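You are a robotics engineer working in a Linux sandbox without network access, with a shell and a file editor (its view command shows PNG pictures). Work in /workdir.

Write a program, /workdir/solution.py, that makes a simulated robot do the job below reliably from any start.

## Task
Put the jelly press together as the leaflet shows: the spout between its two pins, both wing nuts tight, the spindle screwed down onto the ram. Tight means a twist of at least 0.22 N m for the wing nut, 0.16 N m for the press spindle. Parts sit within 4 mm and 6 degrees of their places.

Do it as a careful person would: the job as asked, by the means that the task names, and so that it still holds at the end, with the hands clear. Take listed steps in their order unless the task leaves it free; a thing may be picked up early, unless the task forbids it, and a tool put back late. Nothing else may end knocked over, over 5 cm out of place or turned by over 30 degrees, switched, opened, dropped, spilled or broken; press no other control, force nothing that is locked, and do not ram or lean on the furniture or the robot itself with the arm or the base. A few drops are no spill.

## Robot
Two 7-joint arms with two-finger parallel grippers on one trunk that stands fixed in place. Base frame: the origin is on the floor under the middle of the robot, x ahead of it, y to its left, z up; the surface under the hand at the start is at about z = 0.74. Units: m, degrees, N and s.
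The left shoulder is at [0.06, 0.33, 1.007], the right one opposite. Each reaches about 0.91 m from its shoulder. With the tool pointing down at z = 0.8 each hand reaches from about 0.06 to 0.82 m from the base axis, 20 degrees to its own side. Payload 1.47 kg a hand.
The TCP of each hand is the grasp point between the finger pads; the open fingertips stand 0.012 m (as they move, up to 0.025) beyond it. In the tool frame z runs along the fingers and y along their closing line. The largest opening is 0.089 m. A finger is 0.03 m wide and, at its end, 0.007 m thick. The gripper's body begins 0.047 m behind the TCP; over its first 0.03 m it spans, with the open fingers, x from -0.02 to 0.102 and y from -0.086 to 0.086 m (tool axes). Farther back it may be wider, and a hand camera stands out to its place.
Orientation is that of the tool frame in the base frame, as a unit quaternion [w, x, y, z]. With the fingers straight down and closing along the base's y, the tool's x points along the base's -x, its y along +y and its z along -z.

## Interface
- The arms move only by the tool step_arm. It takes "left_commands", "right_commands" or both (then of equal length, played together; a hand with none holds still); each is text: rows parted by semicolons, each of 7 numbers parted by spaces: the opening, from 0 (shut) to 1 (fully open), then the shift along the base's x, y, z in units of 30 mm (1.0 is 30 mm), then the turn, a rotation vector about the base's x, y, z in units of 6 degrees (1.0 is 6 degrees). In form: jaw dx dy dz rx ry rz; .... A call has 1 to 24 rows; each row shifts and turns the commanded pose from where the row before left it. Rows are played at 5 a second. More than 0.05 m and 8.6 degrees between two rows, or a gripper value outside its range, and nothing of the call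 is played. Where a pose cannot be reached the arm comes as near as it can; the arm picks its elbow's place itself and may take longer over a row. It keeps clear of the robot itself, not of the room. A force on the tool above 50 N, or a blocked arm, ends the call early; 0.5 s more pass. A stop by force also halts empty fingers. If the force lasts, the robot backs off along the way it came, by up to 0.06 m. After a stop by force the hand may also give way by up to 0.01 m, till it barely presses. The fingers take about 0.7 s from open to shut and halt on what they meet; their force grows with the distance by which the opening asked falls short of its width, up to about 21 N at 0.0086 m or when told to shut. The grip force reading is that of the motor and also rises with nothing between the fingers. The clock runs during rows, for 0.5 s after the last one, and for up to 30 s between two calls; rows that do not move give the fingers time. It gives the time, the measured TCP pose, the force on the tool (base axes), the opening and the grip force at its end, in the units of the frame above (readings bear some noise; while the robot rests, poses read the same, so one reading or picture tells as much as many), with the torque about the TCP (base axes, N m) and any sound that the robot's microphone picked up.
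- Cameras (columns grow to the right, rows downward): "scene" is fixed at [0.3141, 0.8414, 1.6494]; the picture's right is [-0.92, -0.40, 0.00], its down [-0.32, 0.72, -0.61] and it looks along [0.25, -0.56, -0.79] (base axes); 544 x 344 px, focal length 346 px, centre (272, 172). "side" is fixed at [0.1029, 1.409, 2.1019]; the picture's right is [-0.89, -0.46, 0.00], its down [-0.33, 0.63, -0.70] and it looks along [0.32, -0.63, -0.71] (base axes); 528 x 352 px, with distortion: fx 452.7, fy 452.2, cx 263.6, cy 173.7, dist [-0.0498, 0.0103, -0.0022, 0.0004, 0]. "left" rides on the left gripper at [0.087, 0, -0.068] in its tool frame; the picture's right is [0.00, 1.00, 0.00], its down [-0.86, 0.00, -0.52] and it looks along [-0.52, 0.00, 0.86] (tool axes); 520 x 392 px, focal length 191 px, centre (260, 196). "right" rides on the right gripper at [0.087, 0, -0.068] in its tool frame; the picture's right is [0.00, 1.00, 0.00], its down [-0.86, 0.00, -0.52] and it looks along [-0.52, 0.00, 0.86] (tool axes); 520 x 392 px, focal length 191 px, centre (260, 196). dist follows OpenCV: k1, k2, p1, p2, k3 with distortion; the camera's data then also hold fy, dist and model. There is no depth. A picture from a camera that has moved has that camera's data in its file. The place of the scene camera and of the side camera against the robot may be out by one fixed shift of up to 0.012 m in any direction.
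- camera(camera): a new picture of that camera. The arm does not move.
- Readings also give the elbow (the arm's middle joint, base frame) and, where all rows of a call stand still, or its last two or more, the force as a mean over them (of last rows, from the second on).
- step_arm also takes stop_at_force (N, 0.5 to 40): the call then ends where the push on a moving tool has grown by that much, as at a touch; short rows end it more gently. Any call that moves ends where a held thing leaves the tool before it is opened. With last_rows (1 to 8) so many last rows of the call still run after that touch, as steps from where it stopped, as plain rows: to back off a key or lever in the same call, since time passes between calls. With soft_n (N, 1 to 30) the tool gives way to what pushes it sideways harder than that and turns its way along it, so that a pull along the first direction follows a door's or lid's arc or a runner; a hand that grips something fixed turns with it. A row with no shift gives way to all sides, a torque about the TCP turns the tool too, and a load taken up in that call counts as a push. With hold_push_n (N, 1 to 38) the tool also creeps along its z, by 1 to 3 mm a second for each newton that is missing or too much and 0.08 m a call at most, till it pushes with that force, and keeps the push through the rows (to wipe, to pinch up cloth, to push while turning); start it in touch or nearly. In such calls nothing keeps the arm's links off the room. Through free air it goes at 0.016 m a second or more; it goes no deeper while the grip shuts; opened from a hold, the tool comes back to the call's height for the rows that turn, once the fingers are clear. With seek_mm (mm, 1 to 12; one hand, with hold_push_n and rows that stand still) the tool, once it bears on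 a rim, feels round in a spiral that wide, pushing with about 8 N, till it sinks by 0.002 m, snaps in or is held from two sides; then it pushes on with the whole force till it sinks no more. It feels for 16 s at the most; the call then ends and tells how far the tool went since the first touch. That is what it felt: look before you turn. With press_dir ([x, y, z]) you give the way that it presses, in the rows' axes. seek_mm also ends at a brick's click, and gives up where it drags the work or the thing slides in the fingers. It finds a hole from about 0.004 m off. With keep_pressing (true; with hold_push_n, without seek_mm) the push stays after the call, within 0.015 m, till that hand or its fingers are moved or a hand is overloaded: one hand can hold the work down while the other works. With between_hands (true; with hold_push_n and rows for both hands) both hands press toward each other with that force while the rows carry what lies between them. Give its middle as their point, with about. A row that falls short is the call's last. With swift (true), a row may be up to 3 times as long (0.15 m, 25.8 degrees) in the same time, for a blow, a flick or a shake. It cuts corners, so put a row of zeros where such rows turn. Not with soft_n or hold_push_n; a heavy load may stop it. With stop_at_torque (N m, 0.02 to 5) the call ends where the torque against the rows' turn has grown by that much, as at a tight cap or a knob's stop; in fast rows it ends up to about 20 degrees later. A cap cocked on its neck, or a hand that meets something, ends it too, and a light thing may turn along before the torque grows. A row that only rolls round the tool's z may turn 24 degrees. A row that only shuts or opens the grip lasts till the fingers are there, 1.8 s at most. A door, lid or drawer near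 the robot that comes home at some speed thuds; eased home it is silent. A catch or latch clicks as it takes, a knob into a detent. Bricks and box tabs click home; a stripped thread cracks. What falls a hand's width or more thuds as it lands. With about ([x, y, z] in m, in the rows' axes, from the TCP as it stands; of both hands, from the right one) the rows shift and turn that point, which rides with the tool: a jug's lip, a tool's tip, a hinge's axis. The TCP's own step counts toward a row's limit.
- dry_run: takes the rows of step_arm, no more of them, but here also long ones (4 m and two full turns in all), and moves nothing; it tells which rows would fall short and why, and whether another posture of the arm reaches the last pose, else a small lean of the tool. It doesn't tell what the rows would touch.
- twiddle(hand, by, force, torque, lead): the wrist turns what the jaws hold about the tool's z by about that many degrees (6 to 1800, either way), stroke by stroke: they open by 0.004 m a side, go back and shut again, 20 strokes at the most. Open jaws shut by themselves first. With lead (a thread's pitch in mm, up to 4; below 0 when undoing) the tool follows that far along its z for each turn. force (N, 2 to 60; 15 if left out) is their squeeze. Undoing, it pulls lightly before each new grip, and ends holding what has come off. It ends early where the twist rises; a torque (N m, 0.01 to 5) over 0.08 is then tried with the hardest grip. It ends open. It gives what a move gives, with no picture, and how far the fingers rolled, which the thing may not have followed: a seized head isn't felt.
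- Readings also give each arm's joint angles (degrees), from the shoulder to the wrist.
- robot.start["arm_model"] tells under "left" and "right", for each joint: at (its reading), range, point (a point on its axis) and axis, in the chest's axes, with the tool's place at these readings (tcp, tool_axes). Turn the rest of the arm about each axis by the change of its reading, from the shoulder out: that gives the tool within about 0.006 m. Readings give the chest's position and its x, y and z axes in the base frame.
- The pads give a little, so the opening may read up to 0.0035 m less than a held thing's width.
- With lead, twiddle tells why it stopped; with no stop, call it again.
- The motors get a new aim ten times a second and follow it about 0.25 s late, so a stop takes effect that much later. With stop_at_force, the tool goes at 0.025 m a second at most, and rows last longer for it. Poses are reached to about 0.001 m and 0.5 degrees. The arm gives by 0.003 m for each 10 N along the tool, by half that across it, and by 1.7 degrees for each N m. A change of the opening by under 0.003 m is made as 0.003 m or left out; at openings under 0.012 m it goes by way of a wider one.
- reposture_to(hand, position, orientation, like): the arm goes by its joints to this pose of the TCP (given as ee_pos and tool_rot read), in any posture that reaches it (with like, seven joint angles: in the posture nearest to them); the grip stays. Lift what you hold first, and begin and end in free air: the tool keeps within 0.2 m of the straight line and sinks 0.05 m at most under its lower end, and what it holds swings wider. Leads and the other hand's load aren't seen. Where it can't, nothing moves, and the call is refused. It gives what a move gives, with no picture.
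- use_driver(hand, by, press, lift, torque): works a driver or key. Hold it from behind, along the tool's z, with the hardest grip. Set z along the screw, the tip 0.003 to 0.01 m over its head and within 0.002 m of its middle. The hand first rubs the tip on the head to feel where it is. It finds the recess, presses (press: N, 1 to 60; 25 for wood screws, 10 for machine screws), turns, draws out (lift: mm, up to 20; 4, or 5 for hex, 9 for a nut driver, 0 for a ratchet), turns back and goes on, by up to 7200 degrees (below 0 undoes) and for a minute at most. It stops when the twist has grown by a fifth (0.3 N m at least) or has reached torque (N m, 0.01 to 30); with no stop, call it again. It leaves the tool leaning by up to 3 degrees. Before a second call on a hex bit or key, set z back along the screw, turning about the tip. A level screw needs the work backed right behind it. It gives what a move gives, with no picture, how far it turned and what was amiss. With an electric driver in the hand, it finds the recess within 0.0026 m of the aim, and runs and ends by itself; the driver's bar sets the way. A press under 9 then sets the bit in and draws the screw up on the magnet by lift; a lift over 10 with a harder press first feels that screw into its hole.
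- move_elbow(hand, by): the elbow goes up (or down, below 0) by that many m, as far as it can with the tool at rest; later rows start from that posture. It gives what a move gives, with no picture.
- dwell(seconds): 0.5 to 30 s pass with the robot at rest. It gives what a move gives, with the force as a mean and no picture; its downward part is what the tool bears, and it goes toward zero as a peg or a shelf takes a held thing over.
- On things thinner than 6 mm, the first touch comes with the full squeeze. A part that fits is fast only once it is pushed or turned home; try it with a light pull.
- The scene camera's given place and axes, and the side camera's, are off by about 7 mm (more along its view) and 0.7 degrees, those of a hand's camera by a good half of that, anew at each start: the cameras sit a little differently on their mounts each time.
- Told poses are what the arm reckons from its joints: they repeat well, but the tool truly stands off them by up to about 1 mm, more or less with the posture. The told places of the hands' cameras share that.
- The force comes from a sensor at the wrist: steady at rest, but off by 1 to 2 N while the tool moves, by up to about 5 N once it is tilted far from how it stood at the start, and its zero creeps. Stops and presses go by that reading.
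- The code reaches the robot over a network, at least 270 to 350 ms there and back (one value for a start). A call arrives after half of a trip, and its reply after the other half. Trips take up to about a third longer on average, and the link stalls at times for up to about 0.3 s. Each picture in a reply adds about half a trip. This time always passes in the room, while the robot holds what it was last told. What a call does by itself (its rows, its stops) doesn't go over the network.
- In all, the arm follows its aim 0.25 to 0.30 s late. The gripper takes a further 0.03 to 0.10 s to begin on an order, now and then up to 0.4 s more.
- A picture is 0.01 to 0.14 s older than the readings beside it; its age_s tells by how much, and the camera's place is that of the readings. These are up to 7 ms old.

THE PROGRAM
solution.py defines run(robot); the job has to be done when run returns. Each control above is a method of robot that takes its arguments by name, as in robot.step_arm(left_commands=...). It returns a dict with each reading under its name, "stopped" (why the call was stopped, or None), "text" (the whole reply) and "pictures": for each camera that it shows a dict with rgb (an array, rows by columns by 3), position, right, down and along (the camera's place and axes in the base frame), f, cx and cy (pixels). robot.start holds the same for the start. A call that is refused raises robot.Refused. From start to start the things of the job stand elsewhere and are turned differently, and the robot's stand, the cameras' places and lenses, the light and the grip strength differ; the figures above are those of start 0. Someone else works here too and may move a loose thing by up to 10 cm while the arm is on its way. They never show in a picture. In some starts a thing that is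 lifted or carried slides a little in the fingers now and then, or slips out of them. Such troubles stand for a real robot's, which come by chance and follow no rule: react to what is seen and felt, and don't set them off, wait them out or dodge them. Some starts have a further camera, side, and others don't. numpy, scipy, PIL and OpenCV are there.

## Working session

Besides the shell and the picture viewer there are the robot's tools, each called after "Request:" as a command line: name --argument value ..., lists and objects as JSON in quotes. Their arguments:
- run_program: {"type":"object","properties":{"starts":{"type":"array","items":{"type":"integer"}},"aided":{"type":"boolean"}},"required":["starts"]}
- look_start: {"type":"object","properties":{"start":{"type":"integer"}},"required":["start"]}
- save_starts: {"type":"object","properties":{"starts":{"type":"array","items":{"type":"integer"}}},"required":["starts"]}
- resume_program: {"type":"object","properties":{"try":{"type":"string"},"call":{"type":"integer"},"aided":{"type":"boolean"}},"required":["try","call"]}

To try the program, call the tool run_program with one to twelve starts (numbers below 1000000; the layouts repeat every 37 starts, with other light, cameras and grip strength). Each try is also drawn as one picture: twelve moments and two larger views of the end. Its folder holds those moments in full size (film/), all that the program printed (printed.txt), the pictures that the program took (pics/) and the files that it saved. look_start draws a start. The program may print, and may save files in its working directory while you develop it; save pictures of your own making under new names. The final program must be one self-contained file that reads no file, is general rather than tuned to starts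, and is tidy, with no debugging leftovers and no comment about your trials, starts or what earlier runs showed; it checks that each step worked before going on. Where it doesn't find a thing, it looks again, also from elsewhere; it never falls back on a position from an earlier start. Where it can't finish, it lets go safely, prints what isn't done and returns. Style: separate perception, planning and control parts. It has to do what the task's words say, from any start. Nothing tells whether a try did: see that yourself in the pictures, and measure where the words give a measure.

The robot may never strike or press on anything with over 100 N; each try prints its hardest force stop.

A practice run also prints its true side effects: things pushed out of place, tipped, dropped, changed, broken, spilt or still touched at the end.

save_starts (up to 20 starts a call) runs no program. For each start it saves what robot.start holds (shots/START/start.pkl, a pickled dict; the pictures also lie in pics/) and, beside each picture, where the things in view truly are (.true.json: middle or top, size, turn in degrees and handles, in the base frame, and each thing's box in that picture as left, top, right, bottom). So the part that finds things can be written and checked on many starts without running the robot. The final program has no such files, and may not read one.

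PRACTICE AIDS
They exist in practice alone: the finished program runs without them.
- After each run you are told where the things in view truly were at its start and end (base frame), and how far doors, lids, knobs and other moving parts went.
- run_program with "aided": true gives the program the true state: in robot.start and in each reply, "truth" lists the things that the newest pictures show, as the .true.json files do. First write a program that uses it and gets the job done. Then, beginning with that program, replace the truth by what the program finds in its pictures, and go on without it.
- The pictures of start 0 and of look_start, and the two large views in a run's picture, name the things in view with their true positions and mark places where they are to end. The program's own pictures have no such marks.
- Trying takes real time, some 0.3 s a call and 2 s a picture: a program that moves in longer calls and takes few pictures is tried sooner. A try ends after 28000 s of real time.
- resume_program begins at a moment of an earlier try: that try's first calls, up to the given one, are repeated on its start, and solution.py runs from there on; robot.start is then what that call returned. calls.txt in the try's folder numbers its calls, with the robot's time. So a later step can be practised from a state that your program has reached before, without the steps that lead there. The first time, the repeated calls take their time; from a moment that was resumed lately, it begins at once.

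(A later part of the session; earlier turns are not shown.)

```bash
cd /workdir && cat src/f_route.py src/g_grips.py src/g_views.py
```

```text
# =============================================================================================
# Planning: reach, clearance and routes
# =============================================================================================

LONGEST_ARM = 0.642       # from shoulder to wrist, with the elbow still a little bent
FLANGE = 0.247            # from the TCP back to the level of the wrist joint
WRIST_OFFSET = 0.076      # from the tool's axis to the wrist joint
ROW_SHIFT, ROW_TURN = 0.035, 8 * DEG
OVER_LOOSE_THINGS = TABLE + 0.115
BERTH = 0.02              # clearance kept while crossing the table

Load = namedtuple("Load", "shape pose")               # a held part; its pose is in the tool's frame
Route = namedtuple("Route", "across down joints")


class Chain:
    """The joints of one arm."""

    def __init__(self, model, chest):
        self.zero, self.limits = np.radians(model["at"]), np.radians(model["range"])
        self.points = carry(chest, model["point"])
        self.axes = unit(np.array(model["axis"]) @ chest[:3, :3].T)
        self.shoulder = self.points[0]
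        self.tool = chest @ shift(*model["tcp"])
        self.tool[:3, :3] = chest[:3, :3] @ np.array(model["tool_axes"]).T
        quarter, half = (np.array([turned_about(p, a * angle)
                                   for p, a in zip(self.points, self.axes)])
                         for angle in (np.pi / 2, np.pi))
        self.fixed = (np.eye(4) + half) / 2
        self.cosine, self.sine = np.eye(4) - self.fixed, quarter - self.fixed

    def forward(self, joints):
        """The tool's pose, and a point and the direction of each joint's axis."""
        angles = (joints - self.zero)[:, None, None]
        frames = np.array(list(itertools.accumulate(
            self.fixed + np.cos(angles) * self.cosine + np.sin(angles) * self.sine, np.matmul)))
        points, axes = (np.einsum("nij,nj->ni", frames[:, :3, :3], v)
                        for v in (self.points, self.axes))
        return frames[-1] @ self.tool, points + frames[:, :3, 3], axes

    def solve(self, joints, tool, moving=np.ones(7), rounds=12):
        """The joints that the least motion leads to for this pose, or None."""
        for _ in range(rounds):
            now, points, axes = self.forward(joints)
            error = np.r_[origin(tool) - origin(now), turn_vector(tool @ inverse(now))]
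            if norm(error) < 1e-3:
                inside = np.all(np.abs(joints - self.limits.mean(1))
                                < np.ptp(self.limits, axis=1) / 2 - 3 * DEG)
                return joints if inside else None
            slopes = np.hstack([np.cross(axes, origin(now) - points), axes]) * moving[:, None]
            step = slopes @ np.linalg.solve(slopes.T @ slopes + 1e-4 * np.eye(6), error)
            joints = joints + step * min(1, 0.3 / np.abs(step).max())
        return None

    def elbow_up(self, tool):
        """The joints for a pose with the upper arm not rolled, or None."""
        guess = np.radians([0, 10, 0, 100, 0, 90, 0])
        guess[0] = azimuth(origin(tool) - self.shoulder) * self.axes[0, 2]
        return self.solve(guess, tool, np.arange(7) != 2, 40)

    def stretch(self, tools):
        """About how far the wrist stands from the shoulder at each pose."""
        axis = tools[..., :3, 2]
        back = self.shoulder - tools[..., :3, 3] + FLANGE * axis
        along = np.sum(back * axis, -1)
        return np.hypot(along, norm(back - along[..., None] * axis) - WRIST_OFFSET)

    def wrist_angle(self, tools):
        """About how far the last joint is turned from the middle of its range at each pose."""
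        side, axis = tools[..., :3, 0], tools[..., :3, 2]
        level = side + (axis - Z) * side[..., 2:] / (1.0001 - axis[..., 2:])
        out = tools[..., :3, 3] - self.shoulder
        return wrap(np.arctan2(level[..., 1], level[..., 0]) - np.arctan2(out[..., 1], out[..., 0]))

    def effort(self, tools):
        """How awkward each pose is for the arm; infinite if it is out of reach."""
        lean, stretch, wrist = lean_of(tools), self.stretch(tools), abs(self.wrist_angle(tools))
        cost = lean + 10 * np.maximum(stretch - 0.61, 0) + np.maximum(wrist - 125 * DEG, 0)
        return np.where((lean < 58 * DEG) & (stretch < LONGEST_ARM) & (wrist < 155 * DEG),
                        cost, np.inf)

    def pulled_in(self, tool):
        """The pose, drawn level toward the shoulder till it is within reach."""
        inward = unit((self.shoulder - origin(tool)) * (1, 1, 0))
        for _ in range(20):
            excess = self.stretch(tool) - LONGEST_ARM
            if excess < 0.1 * MM:
                break
            tool = shift(*inward * excess) @ tool
        return tool

    def balls(self, joints):
        """Middles of balls that cover the links; the first ones cover the column."""
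        tool, points, axes = self.forward(joints)
        bones = [self.shoulder - 0.26 * Z, *points[[0, 2, 3, 4]],
                 origin(tool) - FLANGE * tool[:3, 2]]
        bulge = points[4] + 0.04 * np.sign(self.shoulder[1]) * axes[5]
        housing = [bulge, bulge + 0.05 * unit(points[3] - points[4])]
        return np.vstack([np.linspace(a, b, n) for a, b, n in
                          zip(bones, bones[1:], (7, 7, 2, 9, 3))] + housing)


class Room:
    """What a moving hand must keep clear of: points on things, and balls on the robot."""

    LINK = 0.06

    def __init__(self, points, robot_balls=()):
        self.points = np.reshape(points, (-1, 3))
        self.balls = np.reshape(robot_balls, (-1, 3))
        self.tree = cKDTree(self.points)

    def gap(self, shape, pose, enough=BERTH):
        """The clearance of a body from the things, the table aside."""
        near = self.tree.query_ball_point(carry(pose, shape.middle), shape.radius + enough,
                                          return_sorted=False)
        gap = shape.gap(carry(inverse(pose), self.points[near]), enough)
        return min(gap, shape.gap(carry(inverse(pose), self.balls), enough + self.LINK) - self.LINK)

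    def hand_gap(self, tool, opening, load=None, enough=BERTH):
        gap = self.gap(gripper(opening), tool, enough)
        return min(gap, self.gap(load.shape, tool @ load.pose, enough)) if load else gap

    def links_clear(self, balls):
        """Whether an arm's moving links are clear of the table, the things and the robot."""
        balls = balls[14:]
        others = norm(balls[:, None] - self.balls[7:]).min(initial=1) - 2 * self.LINK
        things = self.tree.query(balls, distance_upper_bound=0.1)[0].min() - self.LINK
        return min(others, things, balls[:, 2].min() - self.LINK - TABLE) > 0.005


def lowest(tool, opening, load=None):
    """The height of the lowest point of a hand and what it holds."""
    low = carry(tool, gripper(opening).corners)[:, 2].min()
    return min(low, carry(tool @ load.pose, load.shape.corners)[:, 2].min()) if load else low


def glide(start, end, spin=None, when=(0, 1), step=ROW_SHIFT):
    """Tool poses along a line, turning by spin about the vertical over a part of the way."""
    (yaw, lean), (last_yaw, last_lean) = yaw_and_lean(start), yaw_and_lean(end)
    spin = wrap(last_yaw - yaw) if spin is None else spin
    moves = norm(origin(end) - origin(start)) / step
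    turns = 1.05 * np.hypot(spin, norm(last_lean - lean)) / ROW_TURN
    knots = np.unique([0, *when, 1])
    poses = []
    for a, b in zip(knots, knots[1:]):
        count = max(moves * (b - a), turns if a == when[0] else 0, 1e-6)
        for t in np.linspace(a, b, int(np.ceil(count)) + 1)[1:]:
            share = np.interp(t, when, (0, 1))
            poses.append(tool_pose(origin(start) + t * (origin(end) - origin(start)),
                                   yaw + share * spin, lean + share * (last_lean - lean)))
    return poses


def follow(chain, joints, poses, room):
    """The joints at the end of a way, or None if the arm can't go it."""
    for pose in poses:
        joints = chain.solve(joints, pose)
        if joints is None or not room.links_clear(chain.balls(joints)):
            return None
    return joints


def find_route(chain, joints, start, goal, room, opening, load=None):
    """A route that leads up, across and down to the goal; or None."""
    def column(foot, height):
        line = glide(foot, raised(foot, height - foot[2, 3]), step=0.02)
        return [foot] + [chain.pulled_in(pose) for pose in line]

    def clear(poses, margin):
        return all(room.hand_gap(pose, opening, load, margin + MM) >= margin for pose in poses)

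    margins = [min(most, room.hand_gap(end, opening, load) - slack)
               for end, most, slack in ((start, 0, 2 * MM), (goal, 3 * MM, 0.7 * MM))]
    base = max(end[2, 3] + max(0, OVER_LOOSE_THINGS - lowest(end, opening, load))
               for end in (start, goal))
    spin = wrap(yaw_and_lean(goal)[0] - yaw_and_lean(start)[0])
    for height in base + np.array([0, 0.02, 0.045, 0.07, 0.1, 0.14, 0.18, 0.23]):
        up, down = column(start, height), column(goal, height)[::-1]
        if not (clear(up, margins[0]) and clear(down, margins[1])):
            continue
        for way, when in itertools.product((spin, spin - np.copysign(2 * np.pi, spin)),
                                           ((0, 1), (0.5, 1), (0, 0.5))):
            across = [chain.pulled_in(pose) for pose in glide(up[-1], down[0], way, when)]
            if min(lowest(pose, opening, load) for pose in across) < OVER_LOOSE_THINGS - 0.01:
                continue
            if clear(across, BERTH - MM):
                end = follow(chain, joints, up[1:] + across + down[1:], room)
                if end is not None:
                    return Route(up[1:] + across, down[1:], end)
    return None


# =============================================================================================
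# Planning: grips, seats and transfers
# =============================================================================================

# Where a part can be pinched: a point between the pads, the closing line, the part's width there,
# how far below the point the fingers reach, and whether the pads meet only a small spot.
Pinch = namedtuple("Pinch", "point axis width depth price spot")
# The tool's pose in the part's frame once it holds it, and as the fingers begin to close.
Grip = namedtuple("Grip", "pose closing width price")
Take = namedtuple("Take", "hand thing grip opening")


def pinches(point, axis, width, depths, price=0.0, degrees=(0,), spot=False):
    """Pinches in some turns about the part's z, each dearer the less deep the fingers reach."""
    return [Pinch(carry(turn(Z * angle * DEG), MM * np.array(point)),
                  carry(turn(Z * angle * DEG), axis), width * MM, depth * MM, price + 0.2 * k, spot)
            for angle in degrees for k, depth in enumerate(depths)]


LEANS = np.radians([0, 10, -10, 20, -20, 27, -27, 35, -35, 45, -45, 55, -55])
SIDES, ROUND_ABOUT = range(0, 360, 40), range(0, 180, 15)
PINCHES = {
    "pan": pinches((89.4, 0, 13), X, 6, [8.8], 0, range(40, 321, 20)),
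    "ring": pinches((56, 0, 13), X, 24, [11, 3.5], 0, SIDES),
    "stave": [pinch for height, price in ((66, 0), (48, 0.1), (30, 0.4), (14, 0.5))
              for pinch in pinches((0, 0, height), Y, 11.8, [11, -3], price)
              + pinches((0, 0, height), X, 30.6, [5, 1, -2.7], price + 0.05)]
    + pinches((0, 0, 87), Y, 6, [8, 3], 0.2) + pinches((0, 0, 87), X, 27, [8, 3], 0.2),
    "hoop": pinches((62.2, 0, 12), X, 4.4, [10, 3.5], 0, SIDES),
    "ram": pinches((0, 0, 80), X, 31.2, [14, 6], 0, ROUND_ABOUT),
    "yoke": pinches((0, 0, 8), Y, 34.8, [7]),
    "washer": (pinches((0, 0, 2), X, 21.8, [4.5], 0, ROUND_ABOUT, spot=True)
               + pinches((0, 0, 2), X, 21.8, [1.3], 1.5, ROUND_ABOUT, spot=True)),
    "nut": (pinches((0, 0, 17), Y, 3.4, [4])
            + pinches((0, 0, 18.5), X, 44.6, [5.3, 3.8], 0.3, spot=True)
            + pinches((0, 0, 11), Z, 22.2, [5, 2], 0.2) + pinches((0, 0, 6), Z, 12.2, [-2.5], 0.6)
            + pinches((0, 0, 9), X, 45, [2], 0.8)),
    "spindle": (pinches((0, 0, 67.3), Y, 49.5, [8], 0, (0, 60, 120))
                + pinches((0, 0, 67.3), X, 53, [12], 0.2, (0, 60, 120))
                + pinches((0, 0, 67.3), Z, 14.6, [-8], 0.2)
                + pinches((0, 0, 42), X, 11.6, [8], 0.4, range(0, 180, 30))),
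}


def hides_foot(kind, tool):
    """Whether a part's top hides its foot from the camera of a tool, given in the part's frame."""
    eye, (radius, _, height) = origin(tool @ CAMERA_ON_TOOL), SHAPES[kind].high
    return norm(eye[:2]) * height < 1.6 * radius * eye[2]


def grips(kind, pose):
    """The grips on a part in a pose, from above or leaning about the closing line.

    Where that line slopes, the tool either slopes with it or stays level; then the pads turn the
    part into line, unless they meet only a spot of it. A wide part may jam as it turns.
    """
    found, back = [], inverse(pose)
    for pinch in PINCHES[kind]:
        point, axis = carry(pose, pinch.point), pose[:3, :3] @ pinch.axis
        slope = np.arcsin(np.clip(axis[2], -1, 1))
        if abs(slope) > 55 * DEG:
            continue
        down = unit(axis[2] * axis - Z)
        aside = np.cross(axis, down)
        for lean, flip in itertools.product(LEANS[:-2] if pinch.spot else LEANS, (1, -1)):
            along, rise = np.cos(lean) * down + np.sin(lean) * aside, 0.015 * abs(np.sin(lean))
            offset = rise
            if pinch.spot:
                offset = 0.015 * np.cos(lean) - 1.2 * pinch.depth * np.tan(45 * DEG - abs(lean))
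            tip = point + (pinch.depth - rise) * down + np.sign(lean) * offset * aside
            tool = shift(*tip - finger_length(pinch.width) * along)
            tool[:3, :3] = np.c_[np.cross(flip * axis, along), flip * axis, along]
            price = (pinch.price + 3 * pinch.spot * max(abs(lean) - 15 * DEG, 0)
                     + 0.5 * (kind == "spindle" and hides_foot(kind, back @ tool)))
            if abs(slope) < 27 * DEG:
                found.append(Grip(back @ tool, back @ tool, pinch.width, price))
            if 4 * DEG < abs(slope) < (20 if pinch.spot or pinch.width > 0.04 else 55) * DEG:
                level = back @ turned_about(point, aside * slope) @ tool
                held = level if pinch.spot else back @ tool
                found.append(Grip(held, level, pinch.width, price + abs(slope)))
    return found


def tipping(kind, tool):
    """The poses, in its own frame, through which a part in a tool is tipped to be carried.

    The pan hangs with its far side down; held level, its weight would pry the fingers apart.
    """
    near = unit(origin(tool) * (1, 1, 0))
    far = near * (SHAPES[kind].corners @ near).min()
    angles = np.arange(0, 36 if kind == "pan" else 1, 5) * DEG
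    return [turned_about(far, np.cross(near, Z) * angle) for angle in angles]


# How a part goes in: on what it sits, and where; its height over its seat when it may first
# touch, and when it is let go; how far it is turned so that its thread takes.
< truncated lines 292-318 >
... defaults=(0, 0, 0))):
    """A place for a part, in the frame of the thing that takes it, or on the table."""

    @property
    def pose(self):
        return self.base.pose @ self.local if self.base else self.local

    def turned(self, motion):
        return self._replace(local=self.local @ motion)


def seats_for(world, kind):
    """All places for the parts of a kind."""
    base, spots, *fitting = FITTINGS[kind]
    return [Seat(thing, spot, *fitting) for thing in world.every(base) for spot in spots]


def seat_under(world, thing):
    """The seat in which a part sits, or on whose thread it runs; or None."""
    symmetry = KINDS[thing.kind].symmetry
    for seat in seats_for(world, thing.kind):
        off = inverse(seat.pose) @ thing.pose
        if seat.twist:
            off[2, 3] -= np.clip(off[2, 3], -THREADS[thing.kind].travel - 2 * MM, 0)
        turned = 0 if seat.twist or not symmetry else wrap(yaw_of(off), 2 * np.pi / symmetry)
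        if norm(origin(off)) < 3.5 * MM and max(tilt_of(off), abs(turned)) < 5.5 * DEG:
            return seat
    return None


def driving_pose(chain, point, yaw):
    """The tool's pose with its fingertips round a point, leaning no more than the reach asks."""
    outward = np.cross(-Z, unit((point - chain.shoulder) * (1, 1, 0)))
    for lean in np.arange(0, 25) * DEG:
        tool = tool_pose(point + 0.008 * Z, yaw, outward * lean) @ shift(z=-0.017)
        if chain.stretch(tool) < LONGEST_ARM - 2 * MM:
            return tool
    return None


def cheapest(options, extra):
    """Go through (least cost, option) pairs by their full cost, finding extra costs as needed."""
    waiting = []
    for count, (least, option) in enumerate(sorted(options, key=lambda pair: pair[0])):
        while waiting and waiting[0][0] <= least:
            yield heapq.heappop(waiting)[2]
        cost = least + extra(*option)
        if cost < np.inf:
            heapq.heappush(waiting, (cost, count, option))
    yield from (option for *_, option in sorted(waiting))


def crowding(gap):
    return np.inf if gap < 0.6 * MM else max(0.0, 1 - gap / (6 * MM)) ** 2


def column_gap(room, tool, opening, height=0.06):
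    """The clearance of a hand that comes straight down to a pose."""
    gap = lowest(tool, opening) - TABLE + 5.3 * MM
    if gap < 5.3 * MM:
        return 0
    for lift in np.arange(0, height + MM, 0.015):
        gap = min(gap, room.gap(gripper(opening), raised(tool, lift), 6 * MM))
        if gap < 0:
            break
    return gap


def approach(room, thing, grip):
    """The opening with which to come down on a thing, and the cost of how close that is."""
    tool, options = thing.pose @ grip.closing, []
    if (gripper(grip.width + 3 * MM).gap(carry(inverse(grip.pose), thing.shape.cloud), MM) < 0
            or room.gap(gripper(grip.width), tool, MM) < -1.5 * MM):
        return 0, np.inf
    for margin in (11 * MM, 7 * MM, 4 * MM, 2.5 * MM):
        opening = max(grip.width + 2 * margin, 0.013)
        cost = crowding(column_gap(room, tool, opening)) + 2 * crowding(margin - MM)
        cost += 9 * (column_gap(Room(thing.cloud), raised(tool, MM), opening, 0.02) < 0.6 * MM)
        options.append((cost, -opening))
        if cost == 0:
            break
    cost, opening = min(options)
    sight = np.linspace(origin(raised(tool, 0.03) @ CAMERA_ON_TOOL), thing.middle, 30)[:-4]
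    hidden = room.tree.query(sight, distance_upper_bound=6 * MM)[0].min() < np.inf
    return -opening, cost + 0.3 * hidden if cost < 9 else np.inf


def parting(width):
    """The opening with which a part is let go."""
    return max(width + 7 * MM, 0.013)


def put_efforts(chain, grip, goals, seat, most_lean):
    """How awkward it is to bring a gripped part to each of some poses, fitted like a seat.

    A part is never let go with one finger under it.
    """
    efforts = chain.effort(shift(z=seat.entry + 5 * MM) @ goals @ grip.pose)
    if seat.twist:
        efforts = np.maximum(efforts, chain.effort(goals @ turn(-Z * seat.twist) @ grip.pose))
    tools = goals @ grip.pose
    return np.where((lean_of(tools) < most_lean) & (abs(tools[:, 2, 1]) < 0.45), efforts, np.inf)


def put_crowding(room, grip, seat):
    tool = raised(seat.pose, seat.release) @ grip.pose
    return crowding(column_gap(room, tool, parting(grip.width)))


def tipping_cost(room, chain, kind, pose, grip):
    tools = [pose @ tip @ grip.pose for tip in tipping(kind, grip.pose)[1:]]
    return max((chain.effort(tool) - lean_of(tool)
                + crowding(room.gap(gripper(grip.width), tool) / 3) for tool in tools), default=0)


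class Planner:
    """Chooses the hand, the grip and the place for each move of a part."""

    def __init__(self, world, chains):
        self.world, self.chains, self.failed = world, chains, []

    def distrust(self, tool, width):
        """The cost of a grip's likeness to those that have just failed."""
        likeness = [int(width == other_width) + int(apart(tool, other)[1] < 25 * DEG)
                    for other, other_width in self.failed]
        return 0.25 * sum(likeness) if likeness.count(2) < 3 else np.inf

    def room(self, *without, balls=()):
        clouds = [thing.cloud for thing in self.world.besides(*without)]
        return Room(np.vstack([np.zeros((0, 3))] + clouds), balls)

    def next_seat(self, kind):
        """The next place for a part of a kind, in each of the turns that it may have there.

        Places at the end of the arms' reach come first, then those that are close to a post.
        """
        def urgency(seat):
            tool = tool_pose(origin(seat.pose) + 0.1 * Z, 0)
            stretch = min(chain.stretch(tool) for chain in self.chains.values())
            return max(stretch, LONGEST_ARM), abs(carry(inverse(stand.pose), origin(seat.pose))[0])

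        (stand,), taken = self.world.every("stand"), self.world.fitted(kind)
        seat = max((seat for seat in seats_for(self.world, kind) if all(
            norm((origin(seat.pose) - origin(other.pose))[:2]) > 0.015 for other in taken)),
            key=urgency)
        turns = 24 if seat.twist else KINDS[kind].symmetry or 12
        return [seat.turned(turn(Z * 2 * np.pi * k / turns)) for k in range(turns)]

    def transfers(self, things, seats, most_lean, prices=0):
        """Takes, each with a seat, by which a thing gets to one of the seats; the best first."""
        if not seats:
            return
        rooms = {thing: self.room(thing) for thing in things}
        goals, options = np.array([seat.pose for seat in seats]), []
        for thing in things:
            ways = prices + 0.3 * norm(goals[:, :3, 3] - origin(thing.pose))
            for grip, (hand, chain) in itertools.product(grips(thing.kind, thing.pose),
                                                         self.chains.items()):
                tool = thing.pose @ grip.closing
                pick = chain.effort(tool) + grip.price + self.distrust(tool, grip.width)
                if pick < np.inf:
                    costs = pick + ways + put_efforts(chain, grip, goals, seats[0], most_lean)
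                    options += [(costs[i], (hand, thing, grip, seats[i]))
                                for i in np.argsort(costs)[:6] if costs[i] < np.inf]
        approaches = {}

        def extra(hand, thing, grip, seat):
            room, ends = rooms[thing], (thing.pose, raised(seat.pose, seat.entry))
            if id(grip) not in approaches:
                approaches[id(grip)] = approach(room, thing, grip)
            if approaches[id(grip)][1] == np.inf:
                return np.inf
            return approaches[id(grip)][1] + put_crowding(room, grip, seat) + sum(
                tipping_cost(room, self.chains[hand], thing.kind, end, grip) for end in ends)

        for hand, thing, grip, seat in cheapest(options, extra):
            yield Take(hand, thing, grip, approaches[id(grip)][0]), seat

    def direct(self, things, most_lean):
        """Transfers of one of some parts straight to its seat."""
        kind = things[0].kind
        things = [thing for thing in things if kind == "spindle" or tilt_of(thing.pose) < 30 * DEG]
        return self.transfers(things, self.next_seat(kind), most_lean)

    def relays(self, thing, most_lean, chain, shunned):
        """Transfers of a part to a place on the table from which an arm can take it to its seat.

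        It is tipped away from the robot if it has to be laid down. Squat parts may be set down
        tilted, as they right themselves.
        """
        rest = rests_of(thing.moved(turn(Y * 10 * DEG) @ thing.pose))[0]
        room, finals = self.room(thing), self.next_seat(thing.kind)
        goals, onward = np.array([seat.pose for seat in finals]), []
        for grip in grips(thing.kind, rest):
            efforts = put_efforts(chain, grip, goals, finals[0], most_lean)
            costs = (efforts[i] + put_crowding(room, grip, finals[i])
                     for i in np.argsort(efforts)[:6] if efforts[i] < np.inf)
            onward.append((grip, chain, next((cost for cost in costs if cost < np.inf), np.inf)))
        places, prices = self.waiting_places(thing, rest, onward, shunned)
        steps = {"nut": 3, "ram": 2, "washer": 4}.get(thing.kind, 0) * lying(thing)
        tilts, drop = 12 * DEG * np.arange(-steps, steps + 1), 4 * MM * (thing.kind in SMALL)
        rests = [resting(thing.shape, X * tilt) @ rest for tilt in tilts]
        seats = [Seat(None, pose @ rest, drop, drop) for pose in places for rest in rests]
        return self.transfers([thing], seats, np.pi, (prices[:, None] + abs(tilts)).ravel())

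    def detours(self, thing):
        """Transfers of a lying part to a place where it lies free and can be stood up."""
        seats, prices = [], []
        for rest in rests_of(thing)[1:]:
            onward = [(grip, chain, lean_of(grip.pose)) for grip in grips(thing.kind, rest)
                      if lean_of(grip.pose) < 70 * DEG for chain in self.chains.values()]
            places, more = self.waiting_places(thing, rest, onward)
            seats += [Seat(None, pose @ rest, 8 * MM, 8 * MM) for pose in places]
            prices += list(more)
        return self.transfers([thing], seats, np.pi, np.array(prices))

    def waiting_places(self, thing, rest, onward, shunned=()):
        """Free places at which a part at rest can be taken by a grip that goes on, with costs."""
        places, prices = self.free_places(thing, rest)
        best, alone = np.full(len(places), np.inf), Thing(thing.kind, raised(rest, TABLE))
        for grip, chain, cost in onward:
            if cost < np.inf and approach(Room([]), alone, grip)[1] < np.inf:
                best = np.minimum(best, chain.effort(places @ rest @ grip.pose) + grip.price + cost)
        for pose in shunned:
            best[norm(places[:, :2, 3] - origin(pose)[:2]) < 0.1] = np.inf
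        return places[best < np.inf], (prices + best)[best < np.inf]

    def free_places(self, thing, rest):
        """Poses on the table with room for a part, and the cost of how crowded each is."""
        outline = self.world.outline
        cells = grid(outline.min(0), outline.max(0), 0.025).reshape(-1, 3)
        extent = norm(carry(rest, thing.shape.corners)[:, :2]).max()
        points = np.vstack([other.cloud for other in self.world.besides(thing)])
        gaps = cKDTree(points[:, :2]).query(cells[:, :2])[0] - extent
        edge = depth_inside(outline, cells) - extent
        reach = np.max([norm(cells - chain.shoulder) for chain in self.chains.values()], 0)
        prices = 8 * np.maximum(0.07 - gaps, 0) + 8 * np.maximum(0.07 - edge, 0)
        usable = np.flatnonzero((gaps > 0.015) & (edge > 0.02) & (reach < 1.15))
        angles = np.arange(0, 360, 20) * DEG
        places = [place(*cells[i], angle) for i in usable for angle in angles]
        return np.reshape(places, (-1, 4, 4)), np.repeat(prices[usable], len(angles))


# =============================================================================================
# Planning: where to look from
# =============================================================================================

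SURVEY_HEIGHT = TABLE + 0.32


def parking(chain):
    """Where a hand waits, out of the other's way and clear of the work."""
    side = np.sign(chain.shoulder[1])
    return tool_pose((0.3, side * 0.55, SURVEY_HEIGHT + 0.02), side * 130 * DEG)


def coverage(view, cells):
    """How well a view shows each cell from each of four sides."""
    sight = view.eye - cells
    sides = np.array([X, Y, -X, -Y])
    facing = np.maximum(unit(sight * (1, 1, 0)) @ sides.T, 0) ** 2
    sharpness = np.minimum(0.42 / norm(sight), 1.1) ** 3
    return facing * (sharpness * view.shows(cells))[:, None]


def next_views(chains, views, cells, outline, count, least_gain):
    """The hands and tool poses whose pictures would add the most to what is seen of the cells."""
    options = []
    for hand, chain in chains.items():
        for radius, bearing, facing in itertools.product(
                (0.32, 0.42, 0.52, 0.62), np.arange(-120, 121, 15) * DEG,
                np.arange(45, 316, 45) * DEG):
            point = chain.shoulder * (1, 1, 0) + radius * heading(bearing) + SURVEY_HEIGHT * Z
            own_side = point[1] * np.sign(chain.shoulder[1]) > -0.1
            if own_side and -0.06 < depth_inside(outline, point):
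                tool = tool_pose(point, bearing + facing)
                options.append((hand, tool, coverage(views[0].imagined(tool), cells)))
    covered, chosen = sum(coverage(view, cells) for view in views), []
    while options and len(chosen) < count:
        gains = [np.mean(np.exp(-2 * covered) * (1 - np.exp(-2 * more))) for *_, more in options]
        if max(gains) < least_gain:
            break
        hand, tool, more = options.pop(int(np.argmax(gains)))
        covered = covered + more
        chosen.append((hand, tool))
    return chosen


def views_round(chains, room, point, height, count):
    """Hands and tool poses that show a point from several sides, with the camera over it."""
    def clear(chain, tool):
        while room.hand_gap(chain.pulled_in(tool), WIDEST, enough=0.03) < 0.025:
            tool = raised(tool, 0.015)
        return chain.pulled_in(tool)

    chosen = []
    for yaw in np.arange(count) * 2 * np.pi / count:
        options = []
        for (hand, chain), turned in itertools.product(chains.items(), np.radians([0, 25, -25])):
            aim = point + height * Z - 0.02 * heading(yaw + turned)
            tool = clear(chain, tool_pose(aim, yaw + turned))
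            if abs(chain.wrist_angle(tool)) < 150 * DEG:
                cost = norm(origin(tool) - aim) + 0.05 * abs(turned) + 0.1 * chain.stretch(tool)
                options.append((cost, hand, tool))
        chosen += [option[1:] for option in sorted(options, key=lambda option: option[0])[:1]]
    return chosen
```

```bash
cd /workdir && grep -n "force on\|overload\|50 N\|above" runs/064_start412/log.txt | cut -c1-260 | head; cat > /tmp/q.sh <<'E'
grep -h "inhand nut" runs/06[14]_*/log.txt runs/054_*/log.txt | grep MOVED | awk '{print $5,$6,$7,$8,$9,$10,$11}' | cut -c1-60
E
bash /tmp/q.sh | head -60
```

```text
66:[64 53s]    . l 6x[ 0.  0. -4.  0.  0.  0.] {'stop_at_force': 2} p [412.8 707.9 769.4] F [-0.1, -0.1, 0.6] T [0.0, -0.03, 0.0] w12.3 g0 stopped in row 2 (left hand): the force on the tool changed by as much as was asked; the commanded pose now lies on the r
88:[80 58s]    . l 15x[  0.    0.  -18.4   0.    0.    0. ] {'stop_at_force': 4} p [654.9 254.9 801.4] F [0.2, -0.1, -1.8] T [0.01, -0.24, 0.01] w6.7 g24 stopped in row 14 (left hand): the force on the tool changed by as much as was asked; the commanded pose n
131:[113 69s]    . l 13x[  0.   0. -16.   0.   0.   0.] {'stop_at_force': 4} p [509.7 248.1 810.5] F [-0.4, 0.0, -1.6] T [0.05, 0.09, 0.02] w24.1 g24 stopped in row 11 (left hand): the force on the tool changed by as much as was asked; the commanded pose now l
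165:[136 73s]    . l 17x[  0.    0.  -22.5   0.    0.    0. ] {'stop_at_force': 4} p [553.7 304.6 865.4] F [0.0, -0.1, 0.4] T [0.03, -0.06, 0.0] w30.8 g24 stopped in row 16 (left hand): the force on the tool changed by as much as was asked; the commanded pose 
199:[159 75s]    . l 17x[  0.    0.  -22.2   0.    0.    0. ] {'stop_at_force': 4} p [559.2 195.3 867.2] F [0.1, -0.9, 0.6] T [-0.08, -0.05, 0.0] w30.8 g24 stopped in row 15 (left hand): the force on the tool changed by as much as was asked; the commanded pose
233:[182 78s]    . l 17x[  0.    0.  -21.5   0.    0.    0. ] {'stop_at_force': 4} p [590.5 301.7 872.1] F [0.0, -0.2, -0.1] T [0.03, 0.0, 0.0] w12.0 g24 stopped in row 8 (left hand): the force on the tool changed by as much as was asked; the commanded pose no
237:[185 78s]    . l 14x[  0.    0.  -17.6   0.    0.    0. ] {'stop_at_force': 4} p [590.6 301.6 872.6] F [0.3, 0.6, 0.3] T [0.08, -0.02, 0.02] w12.0 g24 stopped in row 5 (left hand): the force on the tool changed by as much as was asked; the commanded pose n
241:[188 78s]    . l 14x[  0.    0.  -17.9   0.    0.    0. ] {'stop_at_force': 4} p [590.2 301.6 871.8] F [0.0, -0.3, 0.3] T [0.02, 0.01, 0.0] w12.0 g24 stopped in row 5 (left hand): the force on the tool changed by as much as was asked; the commanded pose no
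245:[191 78s]    . l 15x[  0.    0.  -18.2   0.    0.    0. ] {'stop_at_force': 4} p [590.3 301.6 860.3] F [0.3, 0.1, 0.5] T [0.0, 0.0, 0.0] w12.0 g24 stopped in row 13 (left hand): the force on the tool changed by as much as was asked; the commanded pose now 
280:[215 80s]    . l 17x[  0.   0. -22.   0.   0.   0.] {'stop_at_force': 4} p [596.9 204.1 859.4] F [0.0, -0.2, 0.6] T [0.02, -0.03, 0.01] w12.0 g24 stopped in row 16 (left hand): the force on the tool changed by as much as was asked; the commanded pose now l
0.420 0.470 [ 0.8 -0. -2.2] [
0.390 0.430 [ 0. -0. -1.9] [
0.580 0.640 [-0. -0. 2.1] [ 0.
0.330 0.500 [-0. 0. -1.9] [ 0.
0.660 0.710 [-0.9 -0. 1.3] [0. 0.1
0.590 0.650 [-0. -0. -2.2] [-0. 0.
0.320 0.400 [0. 0. 4.1] [-0. -0.
0.590 0.630 [-1.6 0. 1.1] [ 0.
0.390 0.560 [-0.3 -0. -1.8] [-0. 0.
0.220 0.370 [-0. 0.2 14.8] [-0. -0.
0.230 0.340 [ 0.1 0.2 14.7] [-0.
0.120 0.210 [ 0.1 0.1 11.5] [-0.
0.190 0.300 [0. 0.1 8.6] [ 0.
0.200 0.250 [-0.1 0.1 8. ] [
0.260 0.340 [0. 0. 4.] [ 0.
0.200 0.270 [-0.4 0. 2.2] [ 0.
0.170 0.230 [ 0.7 -0.7 4.9] [0.
0.560 0.630 [-3. 0.2 2.1] [-0. 0.
0.360 0.410 [ 0.1 -0. 5.7] [-0.
0.290 0.400 [-0. -0. -1.9] [-0. -0.
0.430 0.530 [-0.1 -0.1 11.5] [ 0.
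0.390 0.440 [-0.1 -0. 10. ] [
0.340 0.410 [-0. 0. 2.4] [ 0.
0.390 0.480 [ 0. 0. -1.7] [-0.
0.130 0.210 [-0. -0. 2.2] [ 0.
0.640 0.690 [-3.2 -0. 2.5] [ 0.
0.410 0.460 [-0. 0. 2.4] [ 0.
0.410 0.570 [ 0. -0. -2.2] [
0.450 0.530 [ 0. 0. -1.8] [-0.
0.460 0.520 [ 0. -0. 2.7] [
0.520 0.590 [-0. -0. 2.] [-0. -0.
0.510 0.570 [ 0. -0. -1.8] [-0.
0.570 0.720 [-0. -0. 2.7] [ 0.
0.440 0.490 [0. 0. 2.6] [0. 0.
0.320 0.440 [-0. 0. -2.] [0. 0.
0.230 0.300 [-0. 0. 5.6] [-0. -0.
```

```bash
cd /workdir && cat src/c_fit.py
```

```text
# =============================================================================================
# Perception: pictures, and fitting part models to their edges
# =============================================================================================

CAMERA_ON_TOOL = np.array([[0.0, -0.8560, -0.5170, 0.0866],
                           [1.0, 0.0, 0.0, 0.0],
                           [0.0, -0.5170, 0.8560, -0.0674],
                           [0.0, 0.0, 0.0, 1.0]])

# How a pose may be off: each column is one likely shift and turn, in the base's axes.
FLAT = np.diag([0.02, 0.02, 0, 0, 0, 0.3])
ROUND = np.diag([0.02, 0.02, 0, 0, 0, 0])
LOOSE = np.diag([0.02, 0.02, 0.01, 0.2, 0.2, 0.3])
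UPWARD = np.diag([0, 0, MM, 0, 0, 0])

# How a camera may be off, in its own axes, once its picture of the fingers is right.
MOUNT_SPREAD = np.diag([0.5 * MM, 0.5 * MM, 1.5 * MM] + [0.4 * DEG] * 3)
MOUNT_SPREAD[:3, 3:] = np.cross(carry(inverse(CAMERA_ON_TOOL), 0.005 * Z), 0.4 * DEG * np.eye(3)).T

# How each paint looks against the table: the mean and spread of its brightness; then for redness
# and for yellowness the value at the table's brightness, its slope with brightness, its spread.
PALETTE = {
    "table": (0.0, 0.25, 0.0, -0.07, 0.018, -0.01, -0.22, 0.04),
    "green": (-0.55, 0.45, -0.29, 0.35, 0.11, -0.22, -0.29, 0.05),
    "white": (0.33, 0.22, -0.04, -0.07, 0.025, -0.27, -0.19, 0.045),
    "grey": (-0.6, 0.55, -0.09, 0.02, 0.04, -0.375, -0.04, 0.06),
    "black": (-1.8, 0.45, -0.09, 0.0, 0.035, -0.38, 0.0, 0.05),
    "oak": (-0.8, 0.48, 0.12, -0.12, 0.036, -0.025, -0.27, 0.056),
    "walnut": (-0.9, 0.42, 0.17, -0.13, 0.04, -0.2, -0.2, 0.06),
    "red": (-1.2, 0.53, 0.13, -0.515, 0.1, -0.14, -0.18, 0.08),
}


class Thing:
    """A part in the room: its kind, its model and where it is believed to be."""

    def __init__(self, kind, pose, shape=None):
        self.kind, self.pose = kind, pose
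        self.shape = shape or SHAPES[kind]
        self.fitted = False

    @property
    def middle(self):
        return carry(self.pose, self.shape.middle)

    @property
    def cloud(self):
        return carry(self.pose, self.shape.cloud)

    def moved(self, pose):
        return Thing(self.kind, pose, self.shape)

    def entry(self, starts, ends, grow=-0.3 * MM):
        """The share of each way, from start to end, after which it enters the thing; else 1."""
        starts = np.broadcast_to(starts, ends.shape)
        ways, offsets = ends - starts, self.middle - starts
        along = np.clip(np.sum(ways * offsets, 1) / np.sum(ways * ways, 1), 0, 1)
        near = norm(ways * along[:, None] - offsets) < self.shape.radius + abs(grow)
        shares = np.ones(len(ends))
        if near.any():
            back = inverse(self.pose)
            shares[near] = self.shape.entry(carry(back, starts[near]), carry(back, ends[near]), grow)
        return shares


def ground_under(things, points, top=TABLE + 0.06):
    """The height of what lies under each point, from a given height down."""
    ends = points * (1, 1, 0) + TABLE * Z
    shares = [thing.entry(ends + (top - TABLE) * Z, ends, 0) for thing in things]
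    return top + (TABLE - top) * np.min([np.ones(len(points))] + shares, 0)


class Lens:
    """How a hand's camera truly sits against its told place, and how it renders the table."""

    def __init__(self):
        self.error, self.hands, self.table = np.eye(4), {}, np.array([-0.55, 0.07, 0.4])


def usual_tone(tones, guess, windows):
    """The commonest tone near a guess, sought in ever narrower windows."""
    for window in windows:
        alike = tones[norm((tones - guess) / window) < 1]
        guess = np.median(alike, 0) if len(alike) > 100 else guess
    return guess


class View:
    """One picture from a hand's camera."""

    def __init__(self, picture, lens, opening):
        self.rgb = np.asarray(picture["rgb"], np.float32) / 255
        self.lens, self.opening = lens, opening
        self.focal = picture["f"]
        self.centre = np.array([picture["cx"], picture["cy"]]) - 0.5
        self.told = np.eye(4)
        self.told[:3] = np.array([picture[k] for k in ("right", "down", "along", "position")]).T
        left, _, right = np.linalg.svd(self.told[:3, :3])
        self.told[:3, :3] = left @ right

    @property
    def tool(self):
        return self.told @ inverse(CAMERA_ON_TOOL)

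    @property
    def pose(self):
        return self.told @ self.lens.error

    @property
    def eye(self):
        return origin(self.pose)

    def project(self, points):
        """Pixel places and depths of points."""
        local = carry(inverse(self.pose), points)
        depth = np.maximum(local[..., 2], 1e-3)
        return self.centre + self.focal * local[..., :2] / depth[..., None], depth

    def slopes(self, points):
        """How the pixel places of points change as these move: one 2 x 3 matrix for each."""
        pixels, depth = self.project(points)
        axes = self.pose[:3, :3].T
        return ((self.focal * axes[:2] - (pixels - self.centre)[..., None] * axes[2])
                / depth[:, None, None])

    def at_height(self, pixels, z):
        """Where the rays through pixels meet a level plane."""
        flat = (np.asarray(pixels, float) - self.centre) / self.focal
        rays = np.concatenate([flat, np.ones_like(flat[..., :1])], -1) @ self.pose[:3, :3].T
        return self.eye + rays * ((z - self.eye[2]) / np.minimum(rays[..., 2], -1e-3))[..., None]

    def sample(self, image, pixels, how=cv2.INTER_LINEAR):
        grid = np.asarray(pixels, np.float32)
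        flat = grid.reshape(-1, 2)
        padded = np.zeros((-(-len(flat) // 512) * 512 + 512, 2), np.float32)
        padded[:len(flat)] = flat
        values = cv2.remap(image, padded.reshape(-1, 512, 2), None, how,
                           borderMode=cv2.BORDER_REPLICATE)
        return values.reshape(-1, *image.shape[2:])[:len(flat)].reshape(
            grid.shape[:-1] + image.shape[2:])

    def silhouette(self, solids, pose):
        mask = np.zeros(self.rgb.shape[:2], np.uint8)
        pixels, depth = self.project(carry(pose, np.vstack(solids)))
        pixels = np.c_[(pixels * 8).round(), depth > 0.01].astype(np.int32)
        for corners in np.split(pixels, np.cumsum([len(s) for s in solids[:-1]])):
            corners = corners[corners[:, 2] > 0, :2]
            if len(corners) > 2:
                cv2.fillConvexPoly(mask, cv2.convexHull(corners), 1, shift=3)
        return mask

    def covered(self, things, margin=1):
        """The pixels that things cover, with a margin in pixels."""
        mask = np.zeros(self.rgb.shape[:2], np.uint8)
        for thing in things:
            mask |= self.silhouette(thing.shape.solids, thing.pose)
        return cv2.dilate(mask, np.ones((2 * margin + 1,) * 2, np.uint8))

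    @property
    def hand(self):
        """The pixels that the camera's own gripper covers."""
        shape = gripper(self.opening)
        if shape not in self.lens.hands:
            mask = self.silhouette(shape.solids[:11], self.tool)
            self.lens.hands[shape] = cv2.dilate(mask, np.ones((9, 9), np.uint8))
        return self.lens.hands[shape]

    def tones(self):
        """Each pixel's brightness, redness and yellowness, as logarithms."""
        red, green, blue = np.log(cv2.GaussianBlur(self.rgb, (3, 3), 0.6) + 0.03).transpose(2, 0, 1)
        return np.dstack([(red + green + blue) / 3, red - green, green - blue])

    def balance(self):
        """Learn the lens's colour cast from the table under the hand."""
        cells = grid(self.eye - 0.3, self.eye + 0.3, 0.005)
        tones = self.sample(self.tones(), self.project(cells[self.shows(cells)])[0])
        windows = (0.7, 0.35, 0.3), (0.6, 0.2, 0.2), (0.5, 0.1, 0.12)
        self.lens.table = usual_tone(tones, self.lens.table, windows)

    @cached_property
    def paints(self):
        """For each paint, how likely each pixel is to show it; a speck is unlike its surround."""
        tones, windows = self.tones(), ((0.6, 0.11, 0.15), (0.5, 0.07, 0.1), (0.5, 0.05, 0.08))
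        table = usual_tone(tones[::3, ::3][self.hand[::3, ::3] == 0], self.lens.table, windows)
        light, red, yellow = (tones - table).astype(np.float32).transpose(2, 0, 1)
        noise = 1 + 0.5 * np.minimum(light, 0) ** 2
        odds = {}
        for name, (mean, spread, *lines) in PALETTE.items():
            square = ((light - mean) / spread) ** 2
            for tone, (at, slope, width) in zip((red, yellow), (lines[:3], lines[3:])):
                square += ((tone - at - slope * light) / (width * noise)) ** 2
            odds[name] = (1 + square / 8) ** -5.5 / (spread * lines[2] * lines[5] * noise ** 2)
        total = sum(odds.values()) + 2
        paints = {name: value / total for name, value in odds.items()}
        surround = cv2.medianBlur((self.rgb * 255).astype(np.uint8), 41) / np.float32(255)
        contrast = np.log((cv2.GaussianBlur(self.rgb, (3, 3), 0.6) + 0.1) / (surround + 0.1))
        paints["speck"] = 1 - np.exp(-np.sum(contrast ** 2, -1) / np.float32(0.12))
        return {name: (255 * share).astype(np.uint8) for name, share in paints.items()}

    def paint(self, names, pixels=None):
        """How likely some pixels, or all, are to show any of the named paints."""
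        return sum(self.paints[name] if pixels is None else self.sample(self.paints[name], pixels)
                   for name in names) / np.float32(255)

    def imagined(self, tool):
        """The same camera at another pose of the tool, to tell what it would show."""
        other = copy.copy(self)
        other.told = tool @ CAMERA_ON_TOOL
        return other

    def shows(self, points, others=()):
        """Which points lie in the picture, clear of the gripper and of other things."""
        pixels, depth = self.project(points)
        limit = np.array(self.rgb.shape[1::-1]) - 5
        seen = (depth > 0.03) & np.all((pixels > 4) & (pixels < limit), -1)
        seen &= self.sample(self.hand, pixels, cv2.INTER_NEAREST) == 0
        for other in others:
            seen[seen] = other.entry(self.eye, points[seen]) == 1
        return seen


def visible_edges(view, thing, others):
    """Indices of the thing's edge points that should show in the view."""
    index = thing.shape.outline(carry(inverse(thing.pose), view.eye))
    points = carry(thing.pose, thing.shape.edges.points[index])
    return index[view.shows(points, [o for o in others if o is not thing])]


def edge_normals(view, thing, index):
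    """Edge points in the room, their pixel places, picture normals and the normals' slopes."""
    points = carry(thing.pose, thing.shape.edges.points[index])
    slopes = view.slopes(points)
    tangent = np.einsum("nij,nj->ni", slopes, thing.shape.edges.along[index] @ thing.pose[:3, :3].T)
    normal = unit(tangent[:, ::-1] * (1, -1))
    return points, view.project(points)[0], normal, np.einsum("ni,nij->nj", normal, slopes)


def find_edges(view, pixels, normal, reach):
    """Offset and contrast of the likeliest picture edge across each expected one."""
    steps = np.arange(-np.ceil(2 * reach) - 2, np.ceil(2 * reach) + 2.1, 0.5)
    line = pixels[:, None] + steps[:, None] * normal[:, None]
    side = (normal[:, ::-1] * (1, -1))[:, None]
    colours = sum(view.sample(view.rgb, line + k * side, cv2.INTER_CUBIC) for k in (-1, 0, 1)) / 3
    light = 0.15 + (colours[:, 3:] + colours[:, :-3]).mean(-1) / 2
    contrast = norm(colours[:, 3:] - colours[:, :-3])
    steps = steps[:-3] + 0.75
    before, here, after = contrast[:, :-2], contrast[:, 1:-1], contrast[:, 2:]
    relative = here / light[:, 1:-1]
    merit = np.where((here >= before) & (here > after),
                     relative / (relative + 0.4) * np.exp(-0.5 * (steps[1:-1] / reach) ** 2), 0)
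    best = np.arange(len(pixels)), merit.argmax(1)
    bend = np.minimum((before - 2 * here + after)[best], -1e-6)
    offset = steps[1:-1][best[1]] + np.clip(0.25 * (before - after)[best] / bend, -0.25, 0.25)
    return offset, np.where(merit[best] > 0, relative[best], 0)


def aim_lens(views):
    """Shift the lens of some pictures with open jaws till the fingers show where they are."""
    view, fingers = views[0], Thing("fingers", views[0].tool, open_fingertips())
    light = np.percentile([each.rgb.mean(-1) for each in views], 75, 0)
    light = np.clip(3 * light / np.median(light) - 1, 0, 1).astype(np.float32)
    edges = fingers.shape.edges
    first, second = (np.sum(normals * (origin(CAMERA_ON_TOOL) - edges.points), 1) > 0
                     for normals in (edges.first, edges.second))
    rim = np.flatnonzero((first != second) & (edges.points[:, 2] > -0.02))
    for step, count, blur in ((3, 6, 4), (1, 3, 1.5), (0.3, 3, 1), (0.1, 3, 1)):
        shifts = box(*[step * np.arange(-count, count + 1)] * 3)
        points, _, normal, _ = edge_normals(view, fingers, rim)
        pixels = view.project(points - shifts[:, None] @ view.pose[:3, :3].T)[0]
        outer, inner = (view.sample(cv2.GaussianBlur(light, (0, 0), blur), pixels + side * normal)
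                        for side in (blur, -blur))
        view.lens.error = view.lens.error @ shift(*shifts[np.abs(outer - inner).sum(1).argmax()])
    view.lens.hands.clear()


def twist_rows(slopes, points, centre):
    return np.hstack([slopes, np.cross(points - centre, slopes)])


def twisted(pose, step, centre):
    return shift(*step[:3]) @ turned_about(centre, step[3:]) @ pose


def fit(things, spreads, views, others=(), reaches=(4, 2.8, 2, 1.4, 1, 1), lenses=()):
    """Move things, and any given lenses, until their edges lie on those in the pictures.

    Each round looks for edges within one of the reaches, in pixels.
    """
    spread = block_diag(*spreads, *[MOUNT_SPREAD] * len(lenses))
    total, shown = np.zeros(len(spread)), {}
    for count, reach in enumerate(reaches):
        matrix, vector = np.zeros((len(spread),) * 2), np.zeros(len(spread))
        for (i, thing), view in itertools.product(enumerate(things), views):
            if count % 3 == 0:
                shown[i, view] = visible_edges(view, thing, {*things, *others})
            if len(shown[i, view]) < 4:
                continue
            points, pixels, normal, slopes = edge_normals(view, thing, shown[i, view])
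            offset, contrast = find_edges(view, pixels, normal, reach)
            weight = (contrast ** 2 / (contrast ** 2 + 0.05)
                      / (1 + (offset / (0.6 * reach)) ** 2) ** 2 / reach ** 2)
            rows = np.zeros((len(points), len(spread)))
            rows[:, 6 * i:6 * i + 6] = twist_rows(slopes, points, thing.middle)
            if view.lens in lenses:
                k = 6 * (len(things) + lenses.index(view.lens))
                rows[:, k:k + 6] = -twist_rows(slopes @ view.pose[:3, :3],
                                               carry(inverse(view.pose), points), 0)
            matrix += rows.T @ (rows * weight[:, None])
            vector += rows.T @ (offset * weight)
        step = np.linalg.solve(spread.T @ matrix @ spread + np.eye(len(spread)),
                               spread.T @ vector - total)
        total += step
        moves = (spread @ step).reshape(-1, 6)
        for thing, move in zip(things, moves):
            thing.pose = twisted(thing.pose, move, thing.middle)
        for lens, move in zip(lenses, moves[len(things):]):
            lens.error = lens.error @ twisted(np.eye(4), move, np.zeros(3))


def hinge(thing, point, vector):
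    """The shift and turn of a thing's middle as it turns a little about a point."""
    return np.r_[np.cross(vector, thing.middle - point), vector]


def play_in_hand(thing, tool):
    """How a held thing may be off: it slides down; a wide one also sags and skews on the pads."""
    pads, axes = carry(tool, 0.018 * Z), tool[:3, :3].T
    sag = np.cross(thing.middle - pads, -Z) * 1.5 * DEG / 0.06
    if thing.kind == "spindle":
        sag = axes[1] * 1.5 * DEG
    skew = DEG * (1.0 if thing.shape.radius > 0.06 else 0.05)
    upright = unit(Z - axes[1] * axes[1, 2])
    return np.array([np.r_[Z * MM, 0, 0, 0], hinge(thing, pads, sag),
                     np.r_[axes[0] * (0.1 * MM + 0.05 * skew), 0, 0, 0],
                     np.r_[axes[1] * (0.05 * MM + 0.02 * skew), 0, 0, 0],
                     hinge(thing, pads, axes[1] * skew), hinge(thing, pads, upright * skew)]).T


def edge_support(thing, views, others=()):
    """The share of the thing's expected edges that the pictures confirm, and their number."""
    marks = [np.zeros(0)]
    for view in views:
        index = visible_edges(view, thing, others)
        if len(index):
            _, pixels, normal, _ = edge_normals(view, thing, index)
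            offset, contrast = find_edges(view, pixels, normal, 1.0)
            marks.append(contrast ** 2 / (contrast ** 2 + 0.03) * np.exp(-(offset / 1.0) ** 2))
    marks = np.concatenate(marks)
    return marks.sum() / (len(marks) + 5), len(marks)


def find_disc(view, guess, radius, reach):
    """The middle of the plainest and clearest level disc within some reach of a guess."""
    offsets = reach / 20 * box(range(-20, 21), range(-20, 21), (0,)) / MM
    spots = guess + offsets[norm(offsets) < reach]
    middle, inner, outer = (
        view.sample(view.rgb, view.project(spots[:, None] + circle(share * radius))[0],
                    cv2.INTER_CUBIC) for share in (0, 0.73, 1.33))
    face = (middle + inner).mean(1, keepdims=True) / 2
    rim, blots = (norm(inner - other) / (0.15 + face.mean(-1)) for other in (outer, face))
    scores = np.mean(rim / (rim + 0.25) - blots / (blots + 0.25), 1)
    return spots[np.argmax(scores - 0.07 * (norm(spots - guess) / reach) ** 2)]
```

```bash
cd /workdir && grep -n "stopped in" runs/064_start412/log.txt | grep -v "changed by as much\|torque" | cut -c1-420 | head -5; grep -h "stopped" runs/06[14]_*/log.txt runs/054_*/log.txt | grep -v "changed by as much\|torque" | sed 's/.*stopped/stopped/' | cut -c1-130 | sed 's/[0-9]\+/N/g' | sort | uniq -c
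```

```text
883:[676 114s]    . l 1x[0. 0. 0. 0. 0. 0.]  p [570.4 138.6 952.5] F [0.6, -1.7, 0.7] T [0.05, -0.02, 0.11] w24.1 g2 stopped in row 1 (left hand): the held thing left the tool; the commanded pose is now the measured one 
903:[692 120s]    . r 3x[0. 0. 0. 0. 0. 0.]  p [ 347.8 -157.2  775.8] F [-0.9, 0.6, 1.3] T [-0.02, -0.07, 0.04] w35.6 g0 stopped in row 1 (right hand): the force on the tool passed its limit at 50 N (the readings are from after the stop); the commanded pose is now the measured one 
930:[717 127s]    . l 3x[0. 0. 0. 0. 0. 0.]  p [ 356.4 -173.4  769.9] F [0.1, -1.4, 2.9] T [0.13, -0.05, 0.02] w19.9 g24 stopped in row 3 (left hand): the held thing left the tool; the commanded pose is now the measured one 
     32 stopped in row N (left hand): it sank and bears again, or is held from two sides; the commanded pose is now the measured one 
     49 stopped in row N (left hand): the held thing left the tool; the commanded pose is now the measured one 
      7 stopped in row N (right hand): it sank and bears again, or is held from two sides; the commanded pose is now the measured one 
      1 stopped in row N (right hand): the force on the tool passed its limit at N N (the readings are from after the stop); the commande
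      8 stopped in row N (right hand): the held thing left the tool; the commanded pose is now the measured one 
```

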